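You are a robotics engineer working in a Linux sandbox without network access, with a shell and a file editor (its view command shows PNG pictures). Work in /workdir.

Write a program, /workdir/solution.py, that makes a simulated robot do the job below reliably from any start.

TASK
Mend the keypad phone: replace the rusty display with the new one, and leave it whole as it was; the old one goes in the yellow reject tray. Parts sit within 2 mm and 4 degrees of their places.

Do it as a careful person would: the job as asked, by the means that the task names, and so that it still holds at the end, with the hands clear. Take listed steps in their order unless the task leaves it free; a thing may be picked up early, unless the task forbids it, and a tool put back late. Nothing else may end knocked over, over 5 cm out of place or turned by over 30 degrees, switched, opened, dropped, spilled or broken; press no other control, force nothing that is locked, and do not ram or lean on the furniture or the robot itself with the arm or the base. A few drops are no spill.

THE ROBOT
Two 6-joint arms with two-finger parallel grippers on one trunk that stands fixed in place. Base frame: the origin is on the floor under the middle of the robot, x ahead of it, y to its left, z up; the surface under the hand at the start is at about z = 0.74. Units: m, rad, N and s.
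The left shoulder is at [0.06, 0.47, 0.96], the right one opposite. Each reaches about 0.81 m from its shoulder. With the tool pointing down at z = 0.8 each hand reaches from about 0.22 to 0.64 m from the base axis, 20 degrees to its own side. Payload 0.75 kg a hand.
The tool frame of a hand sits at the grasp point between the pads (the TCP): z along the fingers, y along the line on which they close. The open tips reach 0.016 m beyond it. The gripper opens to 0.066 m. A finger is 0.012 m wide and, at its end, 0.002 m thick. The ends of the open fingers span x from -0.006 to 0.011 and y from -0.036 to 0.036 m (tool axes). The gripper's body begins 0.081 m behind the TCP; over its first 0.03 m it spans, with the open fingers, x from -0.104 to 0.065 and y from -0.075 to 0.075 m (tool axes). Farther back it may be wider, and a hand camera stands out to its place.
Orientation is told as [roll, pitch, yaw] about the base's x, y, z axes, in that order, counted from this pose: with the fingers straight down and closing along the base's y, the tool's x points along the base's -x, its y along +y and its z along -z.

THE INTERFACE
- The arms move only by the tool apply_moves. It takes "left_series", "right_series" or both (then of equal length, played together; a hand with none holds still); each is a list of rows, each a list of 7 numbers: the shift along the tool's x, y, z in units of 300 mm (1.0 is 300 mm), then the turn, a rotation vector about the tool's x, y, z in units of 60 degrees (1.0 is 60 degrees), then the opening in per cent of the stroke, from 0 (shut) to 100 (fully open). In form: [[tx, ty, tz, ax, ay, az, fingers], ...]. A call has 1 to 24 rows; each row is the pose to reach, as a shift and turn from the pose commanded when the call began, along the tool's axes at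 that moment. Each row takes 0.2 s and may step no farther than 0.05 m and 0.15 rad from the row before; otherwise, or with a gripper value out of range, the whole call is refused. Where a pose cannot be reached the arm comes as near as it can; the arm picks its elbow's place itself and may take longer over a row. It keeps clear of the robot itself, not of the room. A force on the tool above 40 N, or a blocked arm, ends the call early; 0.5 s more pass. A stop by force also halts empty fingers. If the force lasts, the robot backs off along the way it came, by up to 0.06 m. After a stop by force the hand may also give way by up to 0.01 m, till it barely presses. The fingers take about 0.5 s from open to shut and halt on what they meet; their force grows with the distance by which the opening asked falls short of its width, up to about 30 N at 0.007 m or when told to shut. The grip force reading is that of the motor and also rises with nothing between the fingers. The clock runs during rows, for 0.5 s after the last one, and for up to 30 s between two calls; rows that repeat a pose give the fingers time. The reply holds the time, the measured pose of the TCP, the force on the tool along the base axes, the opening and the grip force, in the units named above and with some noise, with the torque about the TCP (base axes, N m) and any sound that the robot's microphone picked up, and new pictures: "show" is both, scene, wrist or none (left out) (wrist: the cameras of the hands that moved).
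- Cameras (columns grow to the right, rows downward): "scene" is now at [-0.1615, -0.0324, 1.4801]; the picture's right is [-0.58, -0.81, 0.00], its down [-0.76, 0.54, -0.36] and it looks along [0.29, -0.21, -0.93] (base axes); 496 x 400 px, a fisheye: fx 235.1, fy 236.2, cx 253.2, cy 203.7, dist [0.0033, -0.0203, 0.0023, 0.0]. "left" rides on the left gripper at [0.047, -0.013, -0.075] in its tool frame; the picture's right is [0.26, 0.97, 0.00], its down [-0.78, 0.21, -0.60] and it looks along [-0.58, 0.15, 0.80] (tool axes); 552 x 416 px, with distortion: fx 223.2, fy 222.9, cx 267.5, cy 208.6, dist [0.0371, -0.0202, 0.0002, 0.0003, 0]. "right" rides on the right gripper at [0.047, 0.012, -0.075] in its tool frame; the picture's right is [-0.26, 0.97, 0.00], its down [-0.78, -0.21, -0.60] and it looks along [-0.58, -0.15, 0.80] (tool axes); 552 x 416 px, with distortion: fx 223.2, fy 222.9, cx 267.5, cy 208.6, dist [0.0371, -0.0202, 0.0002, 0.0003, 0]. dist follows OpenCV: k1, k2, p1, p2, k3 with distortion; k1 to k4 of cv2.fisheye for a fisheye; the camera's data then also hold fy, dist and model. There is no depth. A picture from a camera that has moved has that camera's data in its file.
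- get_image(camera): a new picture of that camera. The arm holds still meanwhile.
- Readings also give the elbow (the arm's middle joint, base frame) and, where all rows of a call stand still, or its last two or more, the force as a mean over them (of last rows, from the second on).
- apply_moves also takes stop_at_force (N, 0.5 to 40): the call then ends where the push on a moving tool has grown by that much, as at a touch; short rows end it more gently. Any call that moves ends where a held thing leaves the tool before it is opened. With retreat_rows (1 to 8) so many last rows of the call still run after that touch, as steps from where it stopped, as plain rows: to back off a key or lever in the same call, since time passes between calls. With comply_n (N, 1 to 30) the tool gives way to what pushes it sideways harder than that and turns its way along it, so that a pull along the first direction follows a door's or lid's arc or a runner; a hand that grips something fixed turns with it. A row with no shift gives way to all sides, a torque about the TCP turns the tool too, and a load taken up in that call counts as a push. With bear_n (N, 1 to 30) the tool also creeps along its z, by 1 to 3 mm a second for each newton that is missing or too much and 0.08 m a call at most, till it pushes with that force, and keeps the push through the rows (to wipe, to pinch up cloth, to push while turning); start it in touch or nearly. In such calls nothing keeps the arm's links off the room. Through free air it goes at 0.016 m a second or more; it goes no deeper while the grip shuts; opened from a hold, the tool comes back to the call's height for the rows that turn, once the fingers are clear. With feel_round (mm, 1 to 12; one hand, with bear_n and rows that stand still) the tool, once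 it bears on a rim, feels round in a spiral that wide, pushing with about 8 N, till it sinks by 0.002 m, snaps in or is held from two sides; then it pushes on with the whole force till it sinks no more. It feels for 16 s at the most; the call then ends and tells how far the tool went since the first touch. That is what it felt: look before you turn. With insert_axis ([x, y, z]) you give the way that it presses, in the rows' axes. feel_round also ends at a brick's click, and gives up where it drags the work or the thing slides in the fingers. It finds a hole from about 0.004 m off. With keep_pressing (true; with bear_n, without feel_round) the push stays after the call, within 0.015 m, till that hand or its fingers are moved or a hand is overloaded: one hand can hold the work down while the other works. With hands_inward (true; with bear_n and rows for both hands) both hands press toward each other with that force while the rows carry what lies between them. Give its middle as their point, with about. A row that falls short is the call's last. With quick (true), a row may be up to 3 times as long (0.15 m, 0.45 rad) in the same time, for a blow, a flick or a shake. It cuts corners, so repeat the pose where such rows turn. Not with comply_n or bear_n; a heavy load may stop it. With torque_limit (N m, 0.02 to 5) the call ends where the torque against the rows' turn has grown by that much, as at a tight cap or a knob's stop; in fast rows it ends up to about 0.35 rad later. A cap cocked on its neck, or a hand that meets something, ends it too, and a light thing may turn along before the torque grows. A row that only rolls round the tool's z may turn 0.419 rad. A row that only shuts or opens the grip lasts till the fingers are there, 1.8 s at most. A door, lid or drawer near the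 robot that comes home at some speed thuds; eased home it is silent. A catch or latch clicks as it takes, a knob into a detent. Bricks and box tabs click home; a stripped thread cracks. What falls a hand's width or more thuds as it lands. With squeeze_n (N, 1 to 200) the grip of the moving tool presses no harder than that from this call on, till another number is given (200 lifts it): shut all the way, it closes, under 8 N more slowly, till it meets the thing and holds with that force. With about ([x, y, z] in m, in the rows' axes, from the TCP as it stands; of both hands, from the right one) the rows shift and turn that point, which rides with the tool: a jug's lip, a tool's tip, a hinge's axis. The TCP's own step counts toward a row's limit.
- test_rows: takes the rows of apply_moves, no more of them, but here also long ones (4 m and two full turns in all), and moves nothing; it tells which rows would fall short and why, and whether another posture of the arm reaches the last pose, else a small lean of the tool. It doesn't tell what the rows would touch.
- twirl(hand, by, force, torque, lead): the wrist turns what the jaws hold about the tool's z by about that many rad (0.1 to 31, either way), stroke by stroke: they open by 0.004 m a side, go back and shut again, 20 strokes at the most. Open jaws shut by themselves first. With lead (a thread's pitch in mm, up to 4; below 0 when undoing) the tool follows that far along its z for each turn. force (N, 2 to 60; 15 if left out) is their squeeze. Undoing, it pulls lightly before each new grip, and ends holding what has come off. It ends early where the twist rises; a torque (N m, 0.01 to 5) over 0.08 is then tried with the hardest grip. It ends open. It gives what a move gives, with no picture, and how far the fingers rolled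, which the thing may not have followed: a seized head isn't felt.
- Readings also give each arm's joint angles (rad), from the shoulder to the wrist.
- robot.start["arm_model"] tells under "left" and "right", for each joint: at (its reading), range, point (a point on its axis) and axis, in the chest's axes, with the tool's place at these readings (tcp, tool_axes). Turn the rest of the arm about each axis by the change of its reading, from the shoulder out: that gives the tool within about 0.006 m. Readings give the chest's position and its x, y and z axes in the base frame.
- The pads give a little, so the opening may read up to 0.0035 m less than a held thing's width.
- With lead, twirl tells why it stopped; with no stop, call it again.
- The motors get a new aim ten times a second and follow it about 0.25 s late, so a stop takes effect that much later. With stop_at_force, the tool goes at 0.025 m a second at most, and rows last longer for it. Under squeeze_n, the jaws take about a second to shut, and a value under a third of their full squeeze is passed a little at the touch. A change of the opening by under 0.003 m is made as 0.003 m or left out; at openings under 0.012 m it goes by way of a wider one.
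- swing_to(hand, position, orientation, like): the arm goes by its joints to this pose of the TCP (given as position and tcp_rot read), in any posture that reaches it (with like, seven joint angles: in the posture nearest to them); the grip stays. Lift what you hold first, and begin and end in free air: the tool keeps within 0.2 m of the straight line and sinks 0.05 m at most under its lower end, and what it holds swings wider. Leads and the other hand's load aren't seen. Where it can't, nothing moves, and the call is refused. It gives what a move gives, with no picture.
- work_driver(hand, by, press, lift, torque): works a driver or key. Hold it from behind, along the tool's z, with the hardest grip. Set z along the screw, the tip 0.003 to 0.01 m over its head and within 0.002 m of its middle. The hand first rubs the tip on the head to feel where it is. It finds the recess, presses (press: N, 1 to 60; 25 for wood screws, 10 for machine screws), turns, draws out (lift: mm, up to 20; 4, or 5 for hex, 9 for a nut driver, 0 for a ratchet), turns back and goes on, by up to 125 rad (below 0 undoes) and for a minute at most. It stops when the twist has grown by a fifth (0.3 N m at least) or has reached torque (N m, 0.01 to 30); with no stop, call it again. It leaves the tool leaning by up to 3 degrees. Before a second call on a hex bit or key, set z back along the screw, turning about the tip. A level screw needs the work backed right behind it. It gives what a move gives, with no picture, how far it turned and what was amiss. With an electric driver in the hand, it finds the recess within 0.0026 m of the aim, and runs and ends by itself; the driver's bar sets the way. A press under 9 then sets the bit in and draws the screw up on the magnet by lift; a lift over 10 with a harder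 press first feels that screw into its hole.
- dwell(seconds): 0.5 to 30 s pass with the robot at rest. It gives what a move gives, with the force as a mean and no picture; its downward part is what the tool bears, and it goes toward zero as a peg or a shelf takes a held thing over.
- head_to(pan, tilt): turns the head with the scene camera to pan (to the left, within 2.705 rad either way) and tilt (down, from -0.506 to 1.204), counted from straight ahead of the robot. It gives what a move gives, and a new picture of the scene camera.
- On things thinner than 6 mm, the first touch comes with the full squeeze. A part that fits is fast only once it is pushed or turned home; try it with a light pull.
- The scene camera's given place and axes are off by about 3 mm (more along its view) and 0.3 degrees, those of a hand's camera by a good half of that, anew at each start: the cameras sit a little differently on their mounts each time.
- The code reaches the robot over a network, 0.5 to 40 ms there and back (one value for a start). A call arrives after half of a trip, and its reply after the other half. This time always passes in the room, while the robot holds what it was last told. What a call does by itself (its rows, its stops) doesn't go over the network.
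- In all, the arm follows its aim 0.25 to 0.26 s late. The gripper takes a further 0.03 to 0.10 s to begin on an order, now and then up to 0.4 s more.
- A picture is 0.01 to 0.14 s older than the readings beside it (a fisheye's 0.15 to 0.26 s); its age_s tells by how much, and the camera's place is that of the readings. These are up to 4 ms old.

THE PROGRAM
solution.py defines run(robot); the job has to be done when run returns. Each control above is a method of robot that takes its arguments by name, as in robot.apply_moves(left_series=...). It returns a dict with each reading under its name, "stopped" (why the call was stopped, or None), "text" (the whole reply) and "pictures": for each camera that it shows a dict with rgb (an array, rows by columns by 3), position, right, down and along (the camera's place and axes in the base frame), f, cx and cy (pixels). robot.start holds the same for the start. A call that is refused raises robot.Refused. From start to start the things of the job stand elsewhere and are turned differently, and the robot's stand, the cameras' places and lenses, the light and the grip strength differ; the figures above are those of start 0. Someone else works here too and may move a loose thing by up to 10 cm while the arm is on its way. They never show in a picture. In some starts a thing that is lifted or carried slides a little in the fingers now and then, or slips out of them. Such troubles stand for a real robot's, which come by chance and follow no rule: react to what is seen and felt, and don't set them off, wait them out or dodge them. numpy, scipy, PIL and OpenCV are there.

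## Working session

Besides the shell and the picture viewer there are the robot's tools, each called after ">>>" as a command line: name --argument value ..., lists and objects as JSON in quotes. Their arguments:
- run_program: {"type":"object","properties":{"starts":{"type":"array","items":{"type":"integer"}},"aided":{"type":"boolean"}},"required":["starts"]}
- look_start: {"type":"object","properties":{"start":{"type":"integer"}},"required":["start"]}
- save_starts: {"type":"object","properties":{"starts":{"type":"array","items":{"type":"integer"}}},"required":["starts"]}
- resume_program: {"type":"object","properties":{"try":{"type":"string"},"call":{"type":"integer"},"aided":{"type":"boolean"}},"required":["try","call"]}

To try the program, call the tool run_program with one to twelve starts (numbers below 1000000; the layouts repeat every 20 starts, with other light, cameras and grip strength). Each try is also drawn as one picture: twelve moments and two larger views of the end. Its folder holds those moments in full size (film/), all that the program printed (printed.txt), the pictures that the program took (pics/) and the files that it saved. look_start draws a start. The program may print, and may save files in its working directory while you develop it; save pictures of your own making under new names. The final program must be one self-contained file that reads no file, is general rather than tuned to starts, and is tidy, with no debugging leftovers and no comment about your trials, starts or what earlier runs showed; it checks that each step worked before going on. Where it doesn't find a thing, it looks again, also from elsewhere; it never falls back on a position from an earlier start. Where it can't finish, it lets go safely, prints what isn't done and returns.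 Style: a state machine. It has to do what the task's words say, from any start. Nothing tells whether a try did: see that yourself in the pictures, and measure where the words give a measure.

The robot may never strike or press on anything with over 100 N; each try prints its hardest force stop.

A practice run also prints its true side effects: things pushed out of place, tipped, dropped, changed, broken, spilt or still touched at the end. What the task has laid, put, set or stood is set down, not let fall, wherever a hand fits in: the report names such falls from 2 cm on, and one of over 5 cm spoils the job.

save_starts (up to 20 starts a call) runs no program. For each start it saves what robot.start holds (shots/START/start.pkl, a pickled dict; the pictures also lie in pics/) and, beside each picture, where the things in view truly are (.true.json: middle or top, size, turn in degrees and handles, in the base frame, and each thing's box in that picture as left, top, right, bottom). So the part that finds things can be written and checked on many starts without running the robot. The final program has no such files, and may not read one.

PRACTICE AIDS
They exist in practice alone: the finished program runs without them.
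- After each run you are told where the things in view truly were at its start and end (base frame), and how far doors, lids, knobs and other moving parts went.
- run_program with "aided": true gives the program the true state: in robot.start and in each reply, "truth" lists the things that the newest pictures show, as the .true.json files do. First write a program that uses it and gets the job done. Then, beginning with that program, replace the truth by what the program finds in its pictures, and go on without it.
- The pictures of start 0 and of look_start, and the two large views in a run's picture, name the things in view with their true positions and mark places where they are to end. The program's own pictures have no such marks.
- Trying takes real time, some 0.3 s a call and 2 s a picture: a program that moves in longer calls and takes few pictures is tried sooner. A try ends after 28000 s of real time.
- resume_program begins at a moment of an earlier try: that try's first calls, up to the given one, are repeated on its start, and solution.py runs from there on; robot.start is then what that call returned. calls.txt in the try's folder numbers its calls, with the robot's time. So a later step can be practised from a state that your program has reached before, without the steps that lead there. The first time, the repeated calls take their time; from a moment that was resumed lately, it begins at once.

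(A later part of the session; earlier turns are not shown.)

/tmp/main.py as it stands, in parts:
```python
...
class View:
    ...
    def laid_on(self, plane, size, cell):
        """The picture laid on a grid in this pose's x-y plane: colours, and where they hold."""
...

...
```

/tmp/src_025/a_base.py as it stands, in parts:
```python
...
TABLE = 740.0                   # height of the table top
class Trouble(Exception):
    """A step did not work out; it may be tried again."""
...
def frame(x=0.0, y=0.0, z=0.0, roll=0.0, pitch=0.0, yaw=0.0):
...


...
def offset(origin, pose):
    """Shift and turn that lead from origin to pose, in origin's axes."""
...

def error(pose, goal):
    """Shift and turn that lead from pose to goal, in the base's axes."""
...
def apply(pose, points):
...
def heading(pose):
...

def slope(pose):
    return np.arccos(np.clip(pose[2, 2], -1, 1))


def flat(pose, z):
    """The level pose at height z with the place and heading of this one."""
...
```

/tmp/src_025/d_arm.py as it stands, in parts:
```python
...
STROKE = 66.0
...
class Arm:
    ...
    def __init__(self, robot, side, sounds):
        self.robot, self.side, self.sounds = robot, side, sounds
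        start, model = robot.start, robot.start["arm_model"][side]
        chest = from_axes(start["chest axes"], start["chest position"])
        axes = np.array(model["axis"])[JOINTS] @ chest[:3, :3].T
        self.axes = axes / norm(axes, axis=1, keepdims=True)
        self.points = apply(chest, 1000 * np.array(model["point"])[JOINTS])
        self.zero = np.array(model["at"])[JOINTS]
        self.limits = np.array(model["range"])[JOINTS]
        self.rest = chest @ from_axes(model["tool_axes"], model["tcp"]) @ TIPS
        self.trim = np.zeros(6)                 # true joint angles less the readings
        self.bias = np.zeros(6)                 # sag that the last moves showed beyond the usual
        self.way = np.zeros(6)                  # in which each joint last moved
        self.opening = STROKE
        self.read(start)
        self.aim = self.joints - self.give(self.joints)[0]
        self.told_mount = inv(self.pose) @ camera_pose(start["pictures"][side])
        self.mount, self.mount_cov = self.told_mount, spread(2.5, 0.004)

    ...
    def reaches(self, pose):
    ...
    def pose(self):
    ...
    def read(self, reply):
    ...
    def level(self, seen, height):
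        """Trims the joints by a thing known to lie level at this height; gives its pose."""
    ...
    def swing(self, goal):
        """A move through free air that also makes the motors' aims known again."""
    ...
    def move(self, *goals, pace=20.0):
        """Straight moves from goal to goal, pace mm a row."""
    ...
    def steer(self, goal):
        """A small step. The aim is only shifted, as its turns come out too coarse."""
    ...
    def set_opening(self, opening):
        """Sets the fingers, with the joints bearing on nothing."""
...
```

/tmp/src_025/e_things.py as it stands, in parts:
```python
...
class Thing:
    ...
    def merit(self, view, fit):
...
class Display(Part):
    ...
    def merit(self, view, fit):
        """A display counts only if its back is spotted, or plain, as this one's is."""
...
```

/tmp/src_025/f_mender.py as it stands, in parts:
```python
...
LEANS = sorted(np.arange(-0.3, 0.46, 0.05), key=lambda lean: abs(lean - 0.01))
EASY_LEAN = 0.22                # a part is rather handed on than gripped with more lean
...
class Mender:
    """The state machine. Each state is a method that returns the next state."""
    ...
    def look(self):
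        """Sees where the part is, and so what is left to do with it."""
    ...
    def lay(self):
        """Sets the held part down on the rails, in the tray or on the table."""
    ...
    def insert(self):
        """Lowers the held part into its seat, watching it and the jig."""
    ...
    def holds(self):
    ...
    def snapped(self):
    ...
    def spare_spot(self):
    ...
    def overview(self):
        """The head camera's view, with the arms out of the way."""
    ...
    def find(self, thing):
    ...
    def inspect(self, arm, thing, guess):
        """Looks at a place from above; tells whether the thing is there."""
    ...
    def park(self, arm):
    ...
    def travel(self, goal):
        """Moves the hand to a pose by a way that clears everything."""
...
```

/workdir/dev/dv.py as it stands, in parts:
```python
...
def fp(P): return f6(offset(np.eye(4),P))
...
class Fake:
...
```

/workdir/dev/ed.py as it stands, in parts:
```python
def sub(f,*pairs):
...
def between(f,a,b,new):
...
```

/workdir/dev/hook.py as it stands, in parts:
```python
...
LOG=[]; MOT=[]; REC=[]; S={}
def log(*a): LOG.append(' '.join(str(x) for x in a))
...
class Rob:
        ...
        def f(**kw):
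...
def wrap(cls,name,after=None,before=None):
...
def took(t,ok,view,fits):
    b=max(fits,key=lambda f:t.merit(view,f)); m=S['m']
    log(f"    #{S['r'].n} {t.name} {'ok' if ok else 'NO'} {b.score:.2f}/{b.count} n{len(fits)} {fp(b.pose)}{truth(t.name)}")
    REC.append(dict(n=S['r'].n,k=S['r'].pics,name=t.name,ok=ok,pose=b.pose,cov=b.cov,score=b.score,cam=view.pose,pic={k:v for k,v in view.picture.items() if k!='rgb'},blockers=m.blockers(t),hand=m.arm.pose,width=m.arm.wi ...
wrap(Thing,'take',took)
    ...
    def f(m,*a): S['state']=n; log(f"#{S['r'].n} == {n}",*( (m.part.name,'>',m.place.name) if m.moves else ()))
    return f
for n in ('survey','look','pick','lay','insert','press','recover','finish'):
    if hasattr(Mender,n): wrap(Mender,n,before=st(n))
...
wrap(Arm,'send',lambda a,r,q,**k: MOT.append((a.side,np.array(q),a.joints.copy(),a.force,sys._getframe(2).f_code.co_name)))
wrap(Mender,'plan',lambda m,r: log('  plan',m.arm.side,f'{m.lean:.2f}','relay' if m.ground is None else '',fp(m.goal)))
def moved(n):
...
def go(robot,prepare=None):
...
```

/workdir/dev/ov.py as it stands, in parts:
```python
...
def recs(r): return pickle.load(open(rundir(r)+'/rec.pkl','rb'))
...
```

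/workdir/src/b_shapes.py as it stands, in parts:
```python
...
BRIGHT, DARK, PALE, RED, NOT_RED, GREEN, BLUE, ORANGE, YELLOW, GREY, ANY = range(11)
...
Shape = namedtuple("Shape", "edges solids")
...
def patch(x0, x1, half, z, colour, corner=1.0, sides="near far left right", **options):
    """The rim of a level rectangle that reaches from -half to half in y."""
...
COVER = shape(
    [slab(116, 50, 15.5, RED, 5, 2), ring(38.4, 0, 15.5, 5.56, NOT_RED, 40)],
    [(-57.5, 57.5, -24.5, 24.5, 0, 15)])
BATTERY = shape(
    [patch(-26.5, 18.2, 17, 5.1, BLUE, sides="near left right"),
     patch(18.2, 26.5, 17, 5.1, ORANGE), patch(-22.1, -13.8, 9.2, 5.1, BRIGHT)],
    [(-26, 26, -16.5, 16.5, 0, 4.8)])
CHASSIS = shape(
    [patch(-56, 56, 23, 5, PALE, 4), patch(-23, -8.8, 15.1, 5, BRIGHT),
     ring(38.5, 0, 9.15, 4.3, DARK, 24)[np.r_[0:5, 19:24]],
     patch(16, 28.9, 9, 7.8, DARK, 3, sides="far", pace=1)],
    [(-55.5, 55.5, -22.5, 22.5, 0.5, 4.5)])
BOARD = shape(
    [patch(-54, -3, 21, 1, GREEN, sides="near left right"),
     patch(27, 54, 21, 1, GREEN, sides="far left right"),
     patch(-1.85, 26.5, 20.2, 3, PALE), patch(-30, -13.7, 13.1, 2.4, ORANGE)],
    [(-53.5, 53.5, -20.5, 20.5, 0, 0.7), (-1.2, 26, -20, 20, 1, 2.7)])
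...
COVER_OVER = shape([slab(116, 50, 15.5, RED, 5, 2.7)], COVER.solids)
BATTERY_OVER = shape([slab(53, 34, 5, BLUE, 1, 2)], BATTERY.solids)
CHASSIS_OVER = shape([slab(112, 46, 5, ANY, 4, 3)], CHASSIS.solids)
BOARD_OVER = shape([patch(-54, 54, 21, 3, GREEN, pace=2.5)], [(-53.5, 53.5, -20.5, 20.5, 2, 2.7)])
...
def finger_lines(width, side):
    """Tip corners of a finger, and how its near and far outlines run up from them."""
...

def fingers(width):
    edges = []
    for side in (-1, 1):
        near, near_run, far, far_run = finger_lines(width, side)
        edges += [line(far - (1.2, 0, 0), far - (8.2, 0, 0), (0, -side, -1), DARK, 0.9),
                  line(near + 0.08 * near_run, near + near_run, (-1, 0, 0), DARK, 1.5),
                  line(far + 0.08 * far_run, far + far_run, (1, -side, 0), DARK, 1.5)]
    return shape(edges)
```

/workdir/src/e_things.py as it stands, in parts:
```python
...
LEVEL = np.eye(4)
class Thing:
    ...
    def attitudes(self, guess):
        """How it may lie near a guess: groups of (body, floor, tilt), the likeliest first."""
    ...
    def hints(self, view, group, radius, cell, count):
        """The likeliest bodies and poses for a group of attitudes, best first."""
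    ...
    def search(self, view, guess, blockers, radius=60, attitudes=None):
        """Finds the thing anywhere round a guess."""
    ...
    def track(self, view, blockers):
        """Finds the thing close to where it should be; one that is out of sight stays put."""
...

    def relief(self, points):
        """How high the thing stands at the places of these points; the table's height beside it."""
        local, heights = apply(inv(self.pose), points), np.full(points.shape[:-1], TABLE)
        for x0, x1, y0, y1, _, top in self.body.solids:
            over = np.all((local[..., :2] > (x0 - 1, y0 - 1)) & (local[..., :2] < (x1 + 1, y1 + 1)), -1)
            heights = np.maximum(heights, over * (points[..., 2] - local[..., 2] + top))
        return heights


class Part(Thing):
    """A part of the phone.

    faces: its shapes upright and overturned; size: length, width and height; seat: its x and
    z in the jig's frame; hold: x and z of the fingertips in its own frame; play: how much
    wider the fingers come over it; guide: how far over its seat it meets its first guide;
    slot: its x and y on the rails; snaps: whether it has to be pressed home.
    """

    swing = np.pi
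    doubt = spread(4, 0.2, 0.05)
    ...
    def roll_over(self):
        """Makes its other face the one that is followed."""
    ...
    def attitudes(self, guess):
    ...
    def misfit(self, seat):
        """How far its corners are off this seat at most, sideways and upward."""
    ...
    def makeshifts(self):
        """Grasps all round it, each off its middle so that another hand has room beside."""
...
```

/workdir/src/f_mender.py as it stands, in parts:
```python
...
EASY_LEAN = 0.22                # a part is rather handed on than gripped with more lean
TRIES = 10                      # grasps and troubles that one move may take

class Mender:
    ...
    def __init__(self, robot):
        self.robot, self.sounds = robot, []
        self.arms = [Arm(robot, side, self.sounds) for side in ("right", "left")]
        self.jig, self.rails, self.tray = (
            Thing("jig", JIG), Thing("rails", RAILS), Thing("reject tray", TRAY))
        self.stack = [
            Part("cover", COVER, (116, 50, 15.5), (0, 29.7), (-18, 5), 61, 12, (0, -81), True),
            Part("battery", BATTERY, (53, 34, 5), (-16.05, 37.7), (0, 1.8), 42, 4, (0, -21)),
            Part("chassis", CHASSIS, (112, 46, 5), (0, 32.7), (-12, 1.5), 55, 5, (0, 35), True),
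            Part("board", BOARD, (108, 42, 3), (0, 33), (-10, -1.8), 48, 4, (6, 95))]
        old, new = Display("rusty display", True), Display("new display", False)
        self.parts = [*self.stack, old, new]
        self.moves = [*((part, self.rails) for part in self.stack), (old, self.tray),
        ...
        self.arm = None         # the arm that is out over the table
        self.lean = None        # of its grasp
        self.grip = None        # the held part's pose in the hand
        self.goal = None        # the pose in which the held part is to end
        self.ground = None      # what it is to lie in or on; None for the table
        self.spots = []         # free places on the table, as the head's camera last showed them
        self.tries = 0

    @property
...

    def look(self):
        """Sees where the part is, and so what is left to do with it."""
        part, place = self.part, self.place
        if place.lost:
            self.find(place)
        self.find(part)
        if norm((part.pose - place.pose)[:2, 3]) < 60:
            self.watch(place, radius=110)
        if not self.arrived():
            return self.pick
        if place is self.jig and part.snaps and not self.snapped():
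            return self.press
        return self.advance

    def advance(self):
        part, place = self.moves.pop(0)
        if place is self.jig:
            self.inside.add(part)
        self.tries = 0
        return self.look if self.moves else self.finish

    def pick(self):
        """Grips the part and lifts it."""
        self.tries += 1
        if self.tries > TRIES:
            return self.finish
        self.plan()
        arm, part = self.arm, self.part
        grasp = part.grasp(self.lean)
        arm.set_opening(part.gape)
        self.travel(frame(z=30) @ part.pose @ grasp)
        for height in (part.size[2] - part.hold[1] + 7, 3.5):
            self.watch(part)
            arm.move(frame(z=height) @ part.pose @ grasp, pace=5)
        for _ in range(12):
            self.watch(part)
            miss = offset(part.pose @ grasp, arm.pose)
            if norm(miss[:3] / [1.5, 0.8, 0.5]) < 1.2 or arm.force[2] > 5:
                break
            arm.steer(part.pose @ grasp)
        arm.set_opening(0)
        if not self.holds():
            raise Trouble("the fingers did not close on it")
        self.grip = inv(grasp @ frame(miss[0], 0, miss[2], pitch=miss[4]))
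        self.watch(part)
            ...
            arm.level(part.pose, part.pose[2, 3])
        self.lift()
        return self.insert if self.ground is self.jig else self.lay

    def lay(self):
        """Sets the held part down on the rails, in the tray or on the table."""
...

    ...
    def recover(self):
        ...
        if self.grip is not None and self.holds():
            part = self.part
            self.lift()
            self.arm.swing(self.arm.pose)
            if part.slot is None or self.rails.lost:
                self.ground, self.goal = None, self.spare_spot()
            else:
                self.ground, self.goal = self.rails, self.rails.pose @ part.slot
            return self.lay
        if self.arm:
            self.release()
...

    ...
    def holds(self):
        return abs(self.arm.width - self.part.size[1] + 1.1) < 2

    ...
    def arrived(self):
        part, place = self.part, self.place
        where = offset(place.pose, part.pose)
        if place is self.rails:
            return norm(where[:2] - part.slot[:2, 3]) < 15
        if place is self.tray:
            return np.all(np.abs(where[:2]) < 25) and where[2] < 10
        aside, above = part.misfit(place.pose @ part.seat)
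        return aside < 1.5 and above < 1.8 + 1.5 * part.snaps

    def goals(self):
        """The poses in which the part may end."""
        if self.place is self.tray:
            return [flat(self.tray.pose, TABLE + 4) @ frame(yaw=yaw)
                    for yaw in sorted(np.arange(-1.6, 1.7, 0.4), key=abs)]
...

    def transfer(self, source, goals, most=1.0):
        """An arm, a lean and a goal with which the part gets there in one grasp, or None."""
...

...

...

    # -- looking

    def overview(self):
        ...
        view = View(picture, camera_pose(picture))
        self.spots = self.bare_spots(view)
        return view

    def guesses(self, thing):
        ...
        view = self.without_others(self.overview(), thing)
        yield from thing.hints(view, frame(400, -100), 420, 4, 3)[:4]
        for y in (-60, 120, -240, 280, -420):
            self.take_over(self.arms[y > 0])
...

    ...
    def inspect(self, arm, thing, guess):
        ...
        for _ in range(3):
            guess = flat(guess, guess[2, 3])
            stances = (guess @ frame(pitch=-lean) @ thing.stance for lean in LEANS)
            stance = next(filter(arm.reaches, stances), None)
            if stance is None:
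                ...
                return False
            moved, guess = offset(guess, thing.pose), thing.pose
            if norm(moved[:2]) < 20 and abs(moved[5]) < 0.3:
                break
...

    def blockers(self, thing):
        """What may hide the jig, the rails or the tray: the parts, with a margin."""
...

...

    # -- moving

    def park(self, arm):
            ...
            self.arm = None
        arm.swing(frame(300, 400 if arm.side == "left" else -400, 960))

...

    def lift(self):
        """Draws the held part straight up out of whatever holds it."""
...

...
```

```bash
cd /workdir; python3 - <<'E'
import sys; sys.path.insert(0,'dev')
from ed import *
sub('src/b_shapes.py','[patch(-56, 56, 23, 5, PALE, 4),','[patch(-56, 56, 23, 5, ANY, 4),',
'''def fingers(width):''','''def hand_points(width):
    """Points on the fingers and the gripper's body that may bump into things."""
    points = [(x, y, 97) for x in (-65, 20, 104) for y in (-75, 0, 75)]
    for side, share in product((-1, 1), (0, 0.3, 0.6, 1)):
        near, near_run, far, far_run = finger_lines(width, side)
        near, far = near + share * near_run, far + share * far_run
        points += [(x, y, near[2]) for x in (near[0], far[0]) for y in (near[1], side * width / 2)]
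    return points


def relief(solids, pose, points):
    """How far each point is over the boxes of a level thing; infinite beside them."""
    local = apply(inv(pose), points)[..., None, :]
    over = np.all((local[..., :2] > solids[:, 0:4:2] - 1) & (local[..., :2] < solids[:, 1:4:2] + 1), -1)
    return np.where(over, local[..., 2] - solids[:, 5], np.inf).min(axis=-1)


def fingers(width):''')
between('src/e_things.py','\n    def relief(self, points):','\n\nclass Part','')
F='src/f_mender.py'
sub(F,'''            Part("cover", COVER, (116, 50, 15.5), (0, 29.7), (-18, 5), 61, 12, (0, -81), True),
            Part("battery", BATTERY, (53, 34, 5), (-16.05, 37.7), (0, 1.8), 42, 4, (0, -21)),
            Part("chassis", CHASSIS, (112, 46, 5), (0, 32.7), (-12, 1.5), 55, 5, (0, 35), True),
            Part("board", BOARD, (108, 42, 3), (0, 33), (-10, -1.8), 48, 4, (6, 95))]
''','''            Part("cover", (COVER, COVER_OVER), (116, 50, 15.5), seat=(0, 29.7), hold=(-18, 5),
                 play=11, guide=12, slot=(0, -81), snaps=True),
            Part("battery", (BATTERY, BATTERY_OVER), (53, 34, 5), seat=(-16.05, 37.7),
                 hold=(0, 1.8), play=8, slot=(0, -21)),
            Part("chassis", (CHASSIS, CHASSIS_OVER), (112, 46, 5), seat=(0, 32.7),
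                 hold=(-12, 1.5), play=9, guide=5, slot=(0, 35), snaps=True),
            Part("board", (BOARD, BOARD_OVER), (108, 42, 3), seat=(0, 33), hold=(-10, -1.8),
                 play=6, slot=(6, 95))]
''',
'''        self.lean = None        # of its grasp
''','''        self.span = STROKE      # how wide the part is between its fingers
''',
'''        self.spots = []         # free places on the table, as the head's camera last showed them
        self.tries = 0
''','''        self.room = None        # map of the free table, as the head's camera last showed it
        self.tries = 0          # spent on the present move
        self.misses = 0         # grasps that failed in a row
''',
'''TRIES = 10  ''','''MEETING = frame(350, 0, 890)    # where one hand takes a part from the other
MAP, MAP_SIZE, MAP_CELL = frame(350, 0, TABLE), 60, 4
TRIES = 12  ''')
between(F,'    def look(self):','    def lay(self):','''    def look(self):
        """Sees where the part is, and so what is left to do with it."""
        part, place = self.part, self.place
        if place.lost:
            self.find(place)
        self.find(part)
        if norm((part.pose - place.pose)[:2, 3]) < 60:
            self.watch(place, radius=110)
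        arrived = self.arrived()
        if arrived and (place is not self.jig or not part.snaps or self.snapped()):
            return self.advance
        self.tries += 1
        if self.tries > TRIES:
            return self.finish
        if arrived:
            return self.press
        handy = not part.overturned and slope(part.pose) < 0.15 and self.misses % 2 == 0
        return self.pick if handy else self.salvage

    def advance(self):
        part, place = self.moves.pop(0)
        if place is self.jig:
            self.inside.add(part)
        self.tries = 0
        return self.look if self.moves else self.finish

    def pick(self):
        """Takes the part up by its usual grasp."""
        part, grasp = self.part, self.plan()
        self.seize(grasp)
        if self.arm.side == "left":
            self.arm.level(part.pose, part.pose[2, 3])
        self.lift()
        if self.ground is not self.jig:
            return self.lay
        return self.insert if abs((self.grip @ grasp)[2, 3]) < 1.2 else self.put_aside

    def salvage(self):
        """Takes up a part that lies badly, by a grasp for which there is room."""
        part, view = self.part, self.arm.view()
        for thing in (self.jig, self.rails, self.tray):
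            if not thing.lost and norm((thing.pose - part.pose)[:2, 3]) < 190:
                self.follow(view, thing, 60)
        grasps = self.free_grasps()
        if not grasps or self.misses % 4 == 3:
            return self.nudge
        self.seize(grasps[self.misses // 2 % len(grasps)])
        self.lift()
        return self.turn_over if part.overturned and self.place is not self.tray else self.put_aside

    def nudge(self):
        """Drags a part that offers no grasp away from what it leans on."""
        return self.finish

    def turn_over(self):
        """Hands an overturned part to the other hand, which so gets it upright."""
        giver, part, grip = self.arm, self.part, self.grip
        taker = self.arms[giver is self.arms[0]]
        square = frame(yaw=quarters(heading(grip)))
        held = MEETING @ frame(roll=-giver.sign * np.pi / 2)
        giver.move(frame(z=MEETING[2, 3] - giver.pose[2, 3]) @ giver.pose, giver.waiting,
                   held @ square @ inv(grip))
        facing = held @ frame(z=part.size[2], roll=np.pi)
        beside = -10 * np.sign((square @ inv(grip))[0, 3])
        self.arm, self.grip = taker, None
        part.roll_over()
        try:
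            taker.set_opening(STROKE)
            taker.move(taker.waiting, facing @ part.stance)
            floors = [(part.body, facing @ frame(z=z), LEVEL) for z in (-15, 0, 15)]
            if not part.search(taker.view(), facing, [], attitudes=[floors]):
                raise Trouble("the other hand's camera does not show it")
            self.seize(part.grasp(0, beside, quarters(heading(inv(part.pose) @ facing))))
        except Trouble:
            self.arm, self.grip = giver, grip
            part.roll_over()
            raise
        finally:
            idle = taker if self.arm is giver else giver
            idle.set_opening(STROKE)
            idle.move(idle.pose @ frame(z=70), idle.waiting)
            self.park(idle)
            self.arm.move(self.arm.waiting)
        return self.put_aside

    def put_aside(self):
        """Chooses where to lay a part that is not held well enough for the phone."""
        part, goals = self.part, self.goals()
        ways = [(self.tray, goal) for goal in goals if self.place is self.tray]
        if part.slot is not None and not self.rails.lost:
            ways.append((self.rails, self.rails.pose @ part.slot))
        ways += [(None, spot) for spot in self.bare_spots()]
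        for self.ground, self.goal in ways:
            if self.brings(self.arm, inv(self.grip), self.goal) \\
                    and (self.ground or self.transfer(self.goal, goals)):
                return self.lay
        raise Trouble("there is no free place on the table")

''')
sub(F,'''        arm.set_opening(0)
        for x in (0, -35, 12):
            spot = frame(x, 0, part.size[2], pitch=-self.lean)
''','''        lean = next((lean for lean in LEANS if arm.reaches(part.pose @ part.grasp(lean, 12))), 0)
        arm.set_opening(0)
        for x in (0, -35, 12):
            spot = frame(x, 0, part.size[2], pitch=-lean)
''','''            part = self.part
            self.lift()
            self.arm.swing(self.arm.pose)
            if part.slot is None or self.rails.lost:
                self.ground, self.goal = None, self.spare_spot()
            else:
                self.ground, self.goal = self.rails, self.rails.pose @ part.slot
            return self.lay
''','''            self.lift()
            self.arm.swing(self.arm.pose)
            return self.put_aside
''','abs(self.arm.width - self.part.size[1] + 1.1)','abs(self.arm.width - self.span + 1.1)',
'''        where = offset(place.pose, part.pose)
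        if place is self.rails:
            return norm(where[:2] - part.slot[:2, 3]) < 15
        if place is self.tray:
            return np.all(np.abs(where[:2]) < 25) and where[2] < 10
        aside, above = part.misfit(place.pose @ part.seat)
''','''        if place is self.tray:
            where = inv(place.pose) @ part.pose
            return np.all(np.abs(where[:3, 3]) < (26, 36, 10)) and slope(where) < 0.2
        if part.overturned:
            return False
        aside, above = part.misfit(self.goals()[0])
        if place is self.rails:
            return aside < 11 and above < 6
''')
between(F,'    def transfer(self','    # -- looking','''    def brings(self, arm, grasp, pose):
        """Whether the arm reaches the part with this grasp, lying in this pose and lifted over it."""
        return all(arm.reaches(flat(pose, z) @ grasp) for z in (pose[2, 3], self.part.clear))

    def transfer(self, source, goals, most=1.0):
        """An arm, a grasp and a goal with which the part gets there in one go, or None."""
        for lean, arm in product([lean for lean in LEANS if abs(lean) < most], self.arms):
            grasp = self.part.grasp(lean)
            if self.brings(arm, grasp, source):
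                for goal in goals:
                    if self.brings(arm, grasp, goal):
                        return arm, grasp, goal
        return None

    def plan(self):
        """Chooses arm, goal and grasp; where no arm reaches both ends, the goal is on the table."""
        part, goals = self.part, self.goals()
        for most in (EASY_LEAN, 1.0):
            self.ground, way = self.place, self.transfer(part.pose, goals, most)
            if way is None:
                self.overview()
                spots = [spot for spot in self.bare_spots() if self.transfer(spot, goals, most)]
                self.ground, way = None, self.transfer(part.pose, spots, most)
            if way:
                break
        else:
            self.misses += 1
            raise Trouble("no arm reaches")
        arm, grasp, self.goal = way
        if arm is not self.arm and not self.inspect(arm, part, part.pose):
            raise Trouble("the other hand's camera does not show it")
        return grasp

    def bare_spots(self):
        """Poses in which the part would lie on free table, the roomiest and straightest first."""
        length, width, _ = self.part.size
        spots = np.array(list(product(range(-100, 120, 12), range(-156, 157, 12),
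                                      np.arange(-5, 7) * np.pi / 6)))
        run = (length - width) / 2 * np.c_[np.cos(spots[:, 2]), np.sin(spots[:, 2])]
        cells = np.rint([(spots[:, :2] + end * run) / MAP_CELL for end in (-1, 0, 1)]).astype(int)
        room = self.room[cells[..., 0] + MAP_SIZE, cells[..., 1] + MAP_SIZE].min(axis=0) - width / 2
        order = np.argsort(6 * np.abs(spots[:, 2]) - np.minimum(room, 35))
        return [MAP @ frame(x, y, yaw=yaw) for x, y, yaw in spots[order[room[order] > 12]][:600]]

    def free_grasps(self):
        """The makeshift grasps for which the fingers have room, the deepest first."""
        part, found = self.part, []
        solids = [(thing.body.solids, thing.pose)
                  for thing in (self.jig, self.rails, self.tray) if not thing.lost]
        solids += self.part_solids(but=part)
        floor = apply(part.pose, part.corners)[:, 2].min()
        rises = np.arange(0, part.size[2] - part.hold[1] - 0.9, 0.4)
        for grasp in part.makeshifts():
            hand, span = part.pose @ grasp, part.span(grasp)
            if slope(hand) < 0.6 and self.arm.reaches(hand):
                points = apply(hand, hand_points(span) + hand_points(span + part.play))
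                points = points + rises[:, None, None] * part.pose[:3, 2]
                gaps = [points[..., 2] - floor, *(relief(*solid, points) for solid in solids)]
                for rise in rises[np.min(gaps, axis=(0, 2)) > 0][:1]:
                    cost = rise + 2 * slope(hand) + slope(grasp) + 0.3 * abs(heading(hand)) \\
                        + norm(grasp[:2, 3]) / 30
                    found.append((cost, frame(z=rise) @ grasp))
        return [grasp for _, grasp in sorted(found, key=lambda pair: pair[0])]

''')
sub(F,'''        self.spots = self.bare_spots(view)
        return view
''','''        rgb = cv2.GaussianBlur(np.log(view.laid_on(MAP, MAP_SIZE, MAP_CELL)[0] + 20), (0, 0), 1)
        plain = norm(np.gradient(rgb, axis=(0, 1)), axis=(0, 3)) < 0.04
        self.room = MAP_CELL * cv2.distanceTransform(plain.astype(np.uint8), cv2.DIST_L2, 5)
        return view
''','''        yield from thing.hints(view, frame(400, -100), 420, 4, 3)[:4]
''','''        for _, pose in thing.hints(view, thing.attitudes(frame(400, -100))[0], 420, 4, 3)[:5]:
            yield pose
''','''            guess = flat(guess, guess[2, 3])
            stances = (guess @ frame(pitch=-lean) @ thing.stance for lean in LEANS)
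''','''            level = flat(guess, guess[2, 3])
            stances = (level @ frame(yaw=yaw) @ frame(pitch=-lean) @ thing.stance
                       for yaw in (0, np.pi) for lean in LEANS)
''','''            moved, guess = offset(guess, thing.pose), thing.pose
''','''            moved, guess = offset(level, flat(thing.pose, level[2, 3])), thing.pose
''')
between(F,'    def blockers(self, thing):','    # -- moving','''    def part_solids(self, but=None):
        """The solids and poses of the parts whose places are known."""
        return [(part.body.solids, self.jig.pose @ part.seat if part in self.inside else part.pose)
                for part in self.parts
                if part is not but and (part in self.inside or part.pose is not None)]

    def blockers(self, thing):
        """What may hide the jig, the rails or the tray: the parts, with a margin."""
        if isinstance(thing, Part):
            return []
        return [(solids + (-2, 2, -2, 2, 0, 0), pose) for solids, pose in self.part_solids()]

    def follow(self, view, thing, radius):
        blockers = self.blockers(thing)
        return thing.track(view, blockers) or thing.search(view, thing.pose, blockers, radius)

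    def watch(self, thing, radius=30):
        """Takes a picture and brings the thing's pose up to date, and that of a held part."""
        view, part = self.arm.view(), self.part
        if self.grip is not None:
            part.pose = self.arm.pose @ self.grip
            if not part.track(view, []) and thing is self.jig:
                raise Trouble("it has shifted in the fingers")
            self.grip = inv(self.arm.pose) @ part.pose
            if thing is part:
                return
        if not self.follow(view, thing, radius):
            raise Trouble(f"the {thing.name} is not where it was")

''')
sub(F,'arm.swing(frame(300, 400 if arm.side == "left" else -400, 960))','arm.swing(frame(300, 400 * arm.sign, 960))',
'''    def lift(self):''','''    def seize(self, grasp):
        """Leads the fingers round the part by sight and shuts them on it."""
        arm, part = self.arm, self.part
        self.misses += 1
        self.span, body = part.span(grasp), part.body
        arm.set_opening(self.span + part.play)
        self.travel(part.pose @ frame(z=30) @ grasp)
        for height in (part.size[2] - grasp[2, 3] + 7, 3.5):
            self.watch(part)
            if part.body is not body or norm(offset(arm.pose, part.pose @ grasp)[3:]) > 0.3:
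                raise Trouble("it lies otherwise than it seemed")
            arm.move(part.pose @ frame(z=height) @ grasp, pace=5)
        for _ in range(12):
            self.watch(part)
            miss = offset(part.pose @ grasp, arm.pose)
            if norm(miss[:3] / [1.5, 0.8, 0.5]) < 1.2 or arm.force[2] > 5:
                break
            arm.steer(part.pose @ grasp)
        reached = grasp @ frame(miss[0], 0, miss[2], pitch=miss[4])
        if reached[2, 3] - 4.7 * np.sin(slope(reached)) > part.size[2] - 0.6:
            raise Trouble("the fingers do not get round it")
        arm.set_opening(0)
        if not self.holds():
            raise Trouble("the fingers did not close on it")
        self.grip, self.misses = inv(reached), 0
        self.watch(part)
        self.inside.discard(part)
        self.sounds.clear()

    def lift(self):''','arm.set_opening(part.gape)\n        arm.move(frame(z=25)','arm.set_opening(self.span + part.play)\n        arm.move(frame(z=25)')
sub('src/d_arm.py','''        start, model = robot.start''','''        self.sign = 1 if side == "left" else -1
        self.waiting = frame(350, 170 * self.sign, 890)         # before it meets the other hand
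        start, model = robot.start''')
sub('src/a_base.py','def slope(pose):','''def quarters(angle):
    """The nearest whole number of quarter turns."""
    return np.round(angle / (np.pi / 2)) * np.pi / 2


def slope(pose):''')
sub('dev/hook.py','''    b=max(fits,key=lambda f:t.merit(view,f)); m=S['m']
''','''    b=next(f for f in fits if f.pose is t.pose) if ok else min(fits,key=lambda f:f.count*(.6-f.score)-1e3*(f.count>24)); m=S['m']
''',"{t.name} {'ok' if ok else 'NO'}","{t.name}{'^' if isinstance(t,Part) and b.body is t.faces[1] else ''} {'ok' if ok else 'NO'}","name=t.name,ok=ok,","name=t.name,ok=ok,body=Shape(*b.body),",
"'press','recover','finish'):","'press','recover','finish','salvage','nudge','turn_over','put_aside'):","f'{m.lean:.2f}'","f'{slope(r):.2f}'")
open('dev/hook.py','a').write('''wrap(Mender,'free_grasps',lambda m,r: log('  grasps',len(r),*[fp(g) for g in r[:2]]))
wrap(Mender,'put_aside',lambda m,r: log('  aside',m.ground and m.ground.name,fp(m.goal)))
''')
E
cat > dev/drop.py <<'E'
"""practice only: lets the carried part fall at random places, to exercise the recovery"""
from hook import *
def prepare(m,seed=0,chance=1.0,only=None):
    rng=np.random.default_rng(seed+int(1e4*abs(sum(m.robot.start['left_position']))+1e4*abs(m.robot.start['right_tcp_rot'][0])))
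    carry=m.carry; done=set()
    def carry2(goal):
        key=m.moves[0]; a=flat(m.arm.pose@m.grip,m.part.clear); b=flat(goal,m.part.clear); J=m.jig.pose[:2,3]
        da,db=norm(a[:2,3]-J),norm(b[:2,3]-J)
        if key not in done and min(da,db)<30:
            done.add(key)
            if rng.random()<chance and (not only or m.part.name in only):
                e=error(a,b); ss=np.linspace(0,1,400); d=np.abs(a[1,3]+ss*e[1]-J[1])
                want=rng.uniform(15,90) if rng.random()<.8 else rng.uniform(0,d.max())
                s=ss[np.argmin(np.abs(d-want))]
                p=frame(*(a[:3,3]+s*e[:3]),yaw=heading(a)+s*e[5])
                m.arm.move(a@inv(m.grip),pace=15); m.arm.move(p@inv(m.grip),pace=15)
                m.arm.set_opening(m.span+m.part.play)
                log('DROP',m.part.name,f'{(m.arm.pose@m.grip)[1,3]-J[1]:.0f}')
                m.arm.width=0
                raise Trouble('let fall')
        carry(goal)
    m.carry=carry2
E
cat > solution.py <<'E'
import sys; sys.path.insert(0,'/workdir/dev')
import hook,drop
def run(robot): hook.go(robot,drop.prepare)
E
cat > dev/sm.py <<'E'
"""one-line-per-start summary of a run"""
import sys,glob,re
for d in sorted([d for r in sys.argv[1:] for d in glob.glob(f'/workdir/runs/{int(r):03d}_*')],key=lambda d:(d.split('/')[-1][:3],int(d.split('start')[1]))):
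    L=open(d+'/log.txt').read().split('\n'); out=[]; last=None; drop=None
    for l in L:
        s=l.strip()
        if '== ' in l:
            w=s.split(); k=w[2]
            if w[3:]!=last and w[3:]: out.append(' '+w[3][:3]+':'); last=w[3:]
            if k in('lay','insert','press','pick','salvage','nudge','turn_over'): out.append({'lay':'L','insert':'I','press':'P','pick':'','salvage':'S','nudge':'N','turn_over':'T'}[k])
            elif k=='finish': out.append(f' END{w[0]} ')
            if k=='recover' and out[-1][-1]=='>': out.append(w[0])
        elif s.startswith('DROP'): drop=' '.join(s.split()[1:-1]); out.append(f'[d{s.split()[-1]}')
        elif drop and re.match(r'#\d+ '+drop,s):
            t=re.search(r' t(\d+)$',s); z=re.search(r' z(\d+)',s); out.append(f" t{t.group(1) if t else '?'} z{int(z.group(1))-740 if z else '?'}{'^' if '^' in s else ''}{' NO' if ' NO ' in s else ''}]"); drop=None
        elif s=='-- glide': out.append('g')
        elif s.startswith('## heard') and 'thud' in s: out.append('(thud)')
        elif s.startswith('PRINT') and 'let fall' not in s:
            m=s.split(': ',1)[1]; out.append('!' if s.startswith('PRINT not done') else '<SLIP>' if 'left the tool' in m else '<FORCE>' if 'force on' in m else '<'+m.replace('the ','')[:34]+'>')
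        elif s.startswith('Traceback'): out.append(' TRACEBACK')
    print(d.split('/')[-1].replace('start',''),''.join(out))
E
cat > /tmp/k.py <<'E'
import sys,time; sys.path.insert(0,'/workdir/dev')
from hook import *
import ov
R=ov.recs('25_4'); r=Fake(4); m=Mender(r); m.arm=m.arms[0]
last=lambda n,k:[e for e in R if e['name']==n and e['n']<=k][-1]['pose']
m.jig.pose=last('jig',476); m.jig.score=1; m.rails.pose=last('rails',476); m.rails.score=1; m.moves=m.moves[8:]; m.inside=set(m.stack[2:])
m.part.pose=last('battery',476)@frame(roll=-.12); t=time.time(); m.free_grasps(); print(LOG,time.time()-t)
r.get_image=lambda camera:{'pictures':r.start['pictures']}; m.arm=None; m.overview(); t=time.time(); s=m.bare_spots(); print(len(s),time.time()-t,[fp(x) for x in s[:3]])
t=time.time(); print(len([x for x in s if m.transfer(x,m.goals(),.22)]),time.time()-t)
E
python3 /tmp/k.py
```

```text
['  grasps 15 [0.00 9.00 2.96 | 196 196 -1562] [-0.00 -9.00 2.96 | 196 196 -1562]'] 0.020962238311767578
216 0.006197214126586914 ['[430.00 0.00 740.00 | 0 0 0]', '[466.00 0.00 740.00 | 0 0 0]', '[442.00 0.00 740.00 | 0 0 0]']
151 0.13964128494262695
```

>>> run_program --starts '[0,6,7,8,9,11]' --aided true

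```text
start 0: the program ran to its end; ended at 95 s after 88 calls; force stops 0; side effects: none; picture: runs/027_start0/film.png
truly, at the start (base frame, m): new display middle [0.464, 0.107, 0.757], turned -99.0 degrees; front shell middle [0.385, -0.11, 0.771], turned -90.0 degrees; battery cover middle [0.385, -0.11, 0.778], turned -90.0 degrees; rejects top [0.305, 0.08, 0.744], turned -87.0 degrees; yellow reject tray middle [0.305, 0.08, 0.751], turned -87.0 degrees; parts board middle [0.355, -0.31, 0.747], turned -90.0 degrees; parts board middle [0.464, 0.107, 0.747], turned -98.0 degrees; yellow small plug middle [0.431, 0.354, 0.744], turned -90.0 degrees; leaflet middle [0.686, -0.011, 0.873], turned -98.0 degrees; orange keypad phone middle [0.546, 0.328, 0.772], turned -90.0 degrees; yellow lead middle [0.289, 0.375, 0.742]; yellow wide plug middle [0.431, 0.396, 0.744], turned -90.0 degrees
truly, at the end (base frame, m): new display middle [0.464, 0.107, 0.757], turned -99.0 degrees; blue battery middle [0.369, -0.11, 0.781], turned -90.0 degrees; front shell middle [0.385, -0.11, 0.771], turned -90.0 degrees; inner chassis middle [0.385, -0.11, 0.777], turned -90.0 degrees; battery cover middle [0.388, -0.185, 0.758], turned 79.0 degrees; rejects top [0.305, 0.08, 0.744], turned -87.0 degrees; yellow lead middle [0.289, 0.375, 0.742]; parts board middle [0.355, -0.31, 0.747], turned -90.0 degrees; yellow wide plug middle [0.431, 0.396, 0.744], turned -90.0 degrees; yellow small plug middle [0.431, 0.354, 0.744], turned -90.0 degrees; brown pin plug middle [0.435, 0.472, 0.744], turned -90.0 degrees; orange keypad phone middle [0.546, 0.328, 0.772], turned -90.0 degrees; purple phone middle [0.567, 0.416, 0.772], turned -90.0 degrees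; green phone middle [0.564, 0.504, 0.772], turned -90.0 degrees; yellow reject tray middle [0.305, 0.08, 0.751], turned -87.0 degrees; parts board middle [0.464, 0.107, 0.747], turned -98.0 degrees
cover to rails: let fall
cover to rails: the fingers do not get round it
cover to rails: the fingers do not get round it
cover to rails: the fingers do not get round it
not done: cover to rails
not done: battery to rails
not done: chassis to rails
not done: board to rails
not done: rusty display to reject tray
not done: new display to jig
not done: board to jig
not done: chassis to jig
not done: battery to jig
not done: cover to jig

start 6: the program ran to its end; ended at 211 s after 197 calls; force stops 0; side effects: none; picture: runs/027_start6/film.png
truly, at the start (base frame, m): new display middle [0.429, 0.104, 0.757], turned -92.0 degrees; front shell middle [0.385, -0.11, 0.771], turned -90.0 degrees; battery cover middle [0.385, -0.11, 0.778], turned -90.0 degrees; rejects top [0.305, 0.08, 0.744], turned -87.0 degrees; yellow reject tray middle [0.305, 0.08, 0.751], turned -87.0 degrees; parts board middle [0.355, -0.31, 0.747], turned -90.0 degrees; parts board middle [0.429, 0.104, 0.747], turned -91.0 degrees; leaflet middle [0.612, -0.177, 0.873], turned -89.0 degrees; yellow lead middle [0.289, 0.375, 0.742]
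truly, at the end (base frame, m): new display middle [0.429, 0.104, 0.757], turned -92.0 degrees; phone board middle [0.385, -0.11, 0.775], turned -90.0 degrees; blue battery middle [0.359, -0.333, 0.758], turned -90.0 degrees; front shell middle [0.385, -0.11, 0.771], turned -90.0 degrees; inner chassis middle [0.37, -0.188, 0.753], turned -90.0 degrees; battery cover middle [0.366, -0.391, 0.763], turned -90.0 degrees; rusty display middle [0.406, -0.11, 0.771], turned -90.0 degrees; rejects top [0.305, 0.08, 0.744], turned -87.0 degrees; yellow lead middle [0.289, 0.375, 0.742]; parts board middle [0.355, -0.31, 0.747], turned -90.0 degrees; yellow wide plug middle [0.431, 0.396, 0.744], turned -90.0 degrees; brown pin plug middle [0.435, 0.472, 0.744], turned -90.0 degrees; orange keypad phone middle [0.546, 0.328, 0.772], turned -90.0 degrees; purple phone middle [0.567, 0.416, 0.772], turned -90.0 degrees; green phone middle [0.564, 0.504, 0.772], turned -90.0 degrees; yellow reject tray middle [0.305, 0.08, 0.751], turned -87.0 degrees
cover to rails: let fall
battery to rails: let fall
chassis to rails: let fall
chassis to rails: the fingers do not get round it
chassis to rails: the fingers do not get round it
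chassis to rails: the fingers do not get round it
not done: chassis to rails
not done: board to rails
not done: rusty display to reject tray
not done: new display to jig
not done: board to jig
not done: chassis to jig
not done: battery to jig
not done: cover to jig

start 7: the program ran to its end; ended at 272 s after 229 calls; force stops 0; side effects: none; picture: runs/027_start7/film.png
truly, at the start (base frame, m): new display middle [0.426, 0.137, 0.757], turned -100.0 degrees; front shell middle [0.435, -0.11, 0.771], turned -90.0 degrees; battery cover middle [0.435, -0.11, 0.778], turned -90.0 degrees; rejects top [0.374, 0.009, 0.744], turned -84.0 degrees; parts board middle [0.426, 0.137, 0.747], turned -99.0 degrees; parts board middle [0.405, -0.31, 0.747], turned -90.0 degrees; yellow reject tray middle [0.374, 0.009, 0.751], turned -84.0 degrees; leaflet middle [0.661, -0.188, 0.873], turned -89.0 degrees; yellow lead middle [0.339, 0.375, 0.742]; yellow wide plug middle [0.481, 0.396, 0.744], turned -90.0 degrees; orange keypad phone middle [0.596, 0.328, 0.772], turned -90.0 degrees
truly, at the end (base frame, m): new display middle [0.426, 0.137, 0.757], turned -100.0 degrees; blue battery middle [0.419, -0.11, 0.781], turned -90.0 degrees; front shell middle [0.435, -0.11, 0.771], turned -90.0 degrees; inner chassis middle [0.435, -0.11, 0.777], turned -90.0 degrees; battery cover middle [0.297, 0.134, 0.748], turned -35.0 degrees; rejects top [0.374, 0.009, 0.744], turned -84.0 degrees; yellow lead middle [0.339, 0.375, 0.742]; parts board middle [0.405, -0.31, 0.747], turned -90.0 degrees; yellow wide plug middle [0.481, 0.396, 0.744], turned -90.0 degrees; yellow small plug middle [0.481, 0.354, 0.744], turned -90.0 degrees; brown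 pin plug middle [0.485, 0.472, 0.744], turned -90.0 degrees; orange keypad phone middle [0.596, 0.328, 0.772], turned -90.0 degrees; parts board middle [0.426, 0.137, 0.747], turned -99.0 degrees; purple phone middle [0.617, 0.416, 0.772], turned -90.0 degrees; green phone middle [0.614, 0.504, 0.772], turned -90.0 degrees; leaflet middle [0.661, -0.188, 0.873], turned -89.0 degrees
cover to rails: let fall
cover to rails: the left arm does not reach that far
cover to rails: the left arm does not reach that far
cover to rails: the left arm does not reach that far
cover to rails: the left arm does not reach that far
cover to rails: the left arm does not reach that far
cover to rails: the left arm does not reach that far
cover to rails: the left arm does not reach that far
cover to rails: the left arm does not reach that far
cover to rails: the left arm does not reach that far
cover to rails: the left arm does not reach that far
cover to rails: the left arm does not reach that far
not done: cover to rails
not done: battery to rails
not done: chassis to rails
not done: board to rails
not done: rusty display to reject tray
not done: new display to jig
not done: board to jig
not done: chassis to jig
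not done: battery to jig
not done: cover to jig

start 8: the program ran to its end; ended at 59 s after 48 calls; force stops 0; side effects: none; picture: runs/027_start8/film.png
truly, at the start (base frame, m): new display middle [0.524, 0.05, 0.757], turned -76.0 degrees; front shell middle [0.435, -0.06, 0.771], turned -90.0 degrees; battery cover middle [0.435, -0.06, 0.778], turned -90.0 degrees; rejects top [0.355, 0.13, 0.744], turned -87.0 degrees; parts board middle [0.405, -0.26, 0.747], turned -90.0 degrees; yellow reject tray middle [0.355, 0.13, 0.751], turned -87.0 degrees; parts board middle [0.524, 0.05, 0.747], turned -75.0 degrees; yellow lead middle [0.339, 0.425, 0.742]; leaflet middle [0.709, 0.039, 0.873], turned -88.0 degrees; orange keypad phone middle [0.596, 0.378, 0.772], turned -90.0 degrees
truly, at the end (base frame, m): new display middle [0.524, 0.05, 0.757], turned -76.0 degrees; blue battery middle [0.419, -0.06, 0.781], turned -90.0 degrees; front shell middle [0.435, -0.06, 0.771], turned -90.0 degrees; inner chassis middle [0.435, -0.06, 0.777], turned -90.0 degrees; battery cover middle [0.439, -0.12, 0.759], turned 95.0 degrees; rejects top [0.355, 0.13, 0.744], turned -87.0 degrees; yellow lead middle [0.339, 0.425, 0.742]; parts board middle [0.405, -0.26, 0.747], turned -90.0 degrees; orange keypad phone middle [0.596, 0.378, 0.772], turned -90.0 degrees; yellow reject tray middle [0.355, 0.13, 0.751], turned -87.0 degrees; purple phone middle [0.617, 0.466, 0.772], turned -90.0 degrees; green phone middle [0.614, 0.554, 0.772], turned -90.0 degrees
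cover to rails: let fall
not done: cover to rails
not done: battery to rails
not done: chassis to rails
not done: board to rails
not done: rusty display to reject tray
not done: new display to jig
not done: board to jig
not done: chassis to jig
not done: battery to jig
not done: cover to jig

start 9: the program ran to its end; ended at 63 s after 69 calls; force stops 0; side effects: none; picture: runs/027_start9/film.png
truly, at the start (base frame, m): new display middle [0.493, 0.017, 0.757], turned -75.0 degrees; front shell middle [0.435, -0.21, 0.771], turned -90.0 degrees; battery cover middle [0.435, -0.21, 0.778], turned -90.0 degrees; rejects top [0.355, -0.02, 0.744], turned -87.0 degrees; yellow reject tray middle [0.355, -0.02, 0.751], turned -87.0 degrees; parts board middle [0.405, -0.41, 0.747], turned -90.0 degrees; parts board middle [0.493, 0.017, 0.747], turned -74.0 degrees; leaflet middle [0.673, -0.197, 0.873], turned -91.0 degrees; yellow lead middle [0.339, 0.275, 0.742]; orange keypad phone middle [0.596, 0.228, 0.772], turned -90.0 degrees; brown pin plug middle [0.485, 0.372, 0.744], turned -90.0 degrees; purple phone middle [0.617, 0.316, 0.772], turned -90.0 degrees
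truly, at the end (base frame, m): new display middle [0.493, 0.017, 0.757], turned -75.0 degrees; blue battery middle [0.419, -0.21, 0.781], turned -90.0 degrees; front shell middle [0.435, -0.21, 0.771], turned -90.0 degrees; inner chassis middle [0.435, -0.21, 0.777], turned -90.0 degrees; battery cover middle [0.428, -0.263, 0.754], turned -90.0 degrees; rejects top [0.355, -0.02, 0.744], turned -87.0 degrees; parts board middle [0.405, -0.41, 0.747], turned -90.0 degrees; yellow lead middle [0.339, 0.275, 0.742]; brown pin plug middle [0.485, 0.372, 0.744], turned -90.0 degrees; green phone middle [0.614, 0.404, 0.772], turned -90.0 degrees; purple phone middle [0.617, 0.316, 0.772], turned -90.0 degrees; orange keypad phone middle [0.596, 0.228, 0.772], turned -90.0 degrees; leaflet middle [0.673, -0.197, 0.873], turned -91.0 degrees; yellow reject tray middle [0.355, -0.02, 0.751], turned -87.0 degrees
cover to rails: let fall
cover to rails: the fingers do not get round it
not done: cover to rails
not done: battery to rails
not done: chassis to rails
not done: board to rails
not done: rusty display to reject tray
not done: new display to jig
not done: board to jig
not done: chassis to jig
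not done: battery to jig
not done: cover to jig

start 11: the program ran to its end; ended at 398 s after 322 calls; force stops 2, the hardest at 42 N; side effects: none; picture: runs/027_start11/film.png
truly, at the start (base frame, m): new display middle [0.459, 0.013, 0.757], turned -121.0 degrees; front shell middle [0.385, -0.11, 0.771], turned -90.0 degrees; battery cover middle [0.385, -0.11, 0.778], turned -90.0 degrees; rejects top [0.305, 0.08, 0.744], turned -87.0 degrees; yellow reject tray middle [0.305, 0.08, 0.751], turned -87.0 degrees; parts board middle [0.355, -0.31, 0.747], turned -90.0 degrees; parts board middle [0.459, 0.013, 0.747], turned -120.0 degrees; yellow small plug middle [0.431, 0.354, 0.744], turned -90.0 degrees; yellow lead middle [0.289, 0.375, 0.742]; orange keypad phone middle [0.546, 0.328, 0.772], turned -90.0 degrees; yellow wide plug middle [0.431, 0.396, 0.744], turned -90.0 degrees; leaflet middle [0.7, -0.053, 0.873], turned -85.0 degrees
truly, at the end (base frame, m): new display middle [0.459, 0.013, 0.757], turned -121.0 degrees; phone board middle [0.385, -0.11, 0.775], turned -90.0 degrees; blue battery middle [0.355, -0.331, 0.758], turned -90.0 degrees; front shell middle [0.385, -0.11, 0.771], turned -90.0 degrees; inner chassis middle [0.374, -0.159, 0.759], turned -96.0 degrees; battery cover middle [0.357, -0.391, 0.763], turned -90.0 degrees; rusty display middle [0.406, -0.11, 0.771], turned -90.0 degrees; rejects top [0.305, 0.08, 0.744], turned -87.0 degrees; yellow lead middle [0.289, 0.375, 0.742]; parts board middle [0.355, -0.31, 0.747], turned -90.0 degrees; orange keypad phone middle [0.546, 0.328, 0.772], turned -90.0 degrees; purple phone middle [0.567, 0.416, 0.772], turned -90.0 degrees;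 green phone middle [0.564, 0.504, 0.772], turned -90.0 degrees; yellow reject tray middle [0.305, 0.08, 0.751], turned -87.0 degrees
cover to rails: let fall
battery to rails: let fall
battery to rails: the right arm stopped: stopped in row 21 (right hand): the force on the tool passed its limit at 40 N (the readings are from after the stop); the commanded pose is now the measured one
battery to rails: the right arm stopped: stopped in row 19 (right hand): the force on the tool passed its limit at 42 N (the readings are from after the stop); the commanded pose is now the measured one
battery to rails: the left arm stopped: stopped in row 5 (left hand): the held thing left the tool; the commanded pose is now the measured one
chassis to rails: let fall
not done: chassis to rails
not done: board to rails
not done: rusty display to reject tray
not done: new display to jig
not done: board to jig
not done: chassis to jig
not done: battery to jig
not done: cover to jig
```

```bash
cd /workdir; python3 dev/sm.py 27
```

```text
027_0  cov:L[d-27 t154 z0]S<fingers do not get round it>#48S<fingers do not get round it>#63S<fingers do not get round it>#78SN END#85 !!!!!!!!!!
027_6  cov:L[d-84 t16 z0]SL bat:L[d-59 t14 z0]SL cha:L[d-79 t21 z0]S<fingers do not get round it>#156S<fingers do not get round it>#175S<fingers do not get round it>#188SN END#194 !!!!!!!!
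027_7  cov:L[d-42 t170 z5^]STLL<left arm does not reach that far>#138L<left arm does not reach that far>#142L<left arm does not reach that far>#146L<left arm does not reach that far>#150L<left arm does not reach that far>#154L<left arm does not reach that far>#158L<left arm does not reach that far>#162L<left arm does not reach that far>#166L<left arm does not reach that far>#170L<left arm does not reach that far>#174L<left arm does not reach that far> END#178 !!!!!!!!!!
027_8  cov:L[d-20 t171 z7^]SN END#45 !!!!!!!!!!
027_9  cov:L[d-55 t2 z6]<fingers do not get round it>#60SN END#66 !!!!!!!!!!
027_11  cov:L[d-71 t14 z0]SL bat:L[d-35 t170 z0^]S<FORCE>#123S<FORCE>#133STL(thud)<SLIP>#182LL cha:L[d-34 t41 z0^]SN END#319 !!!!!!!!
```

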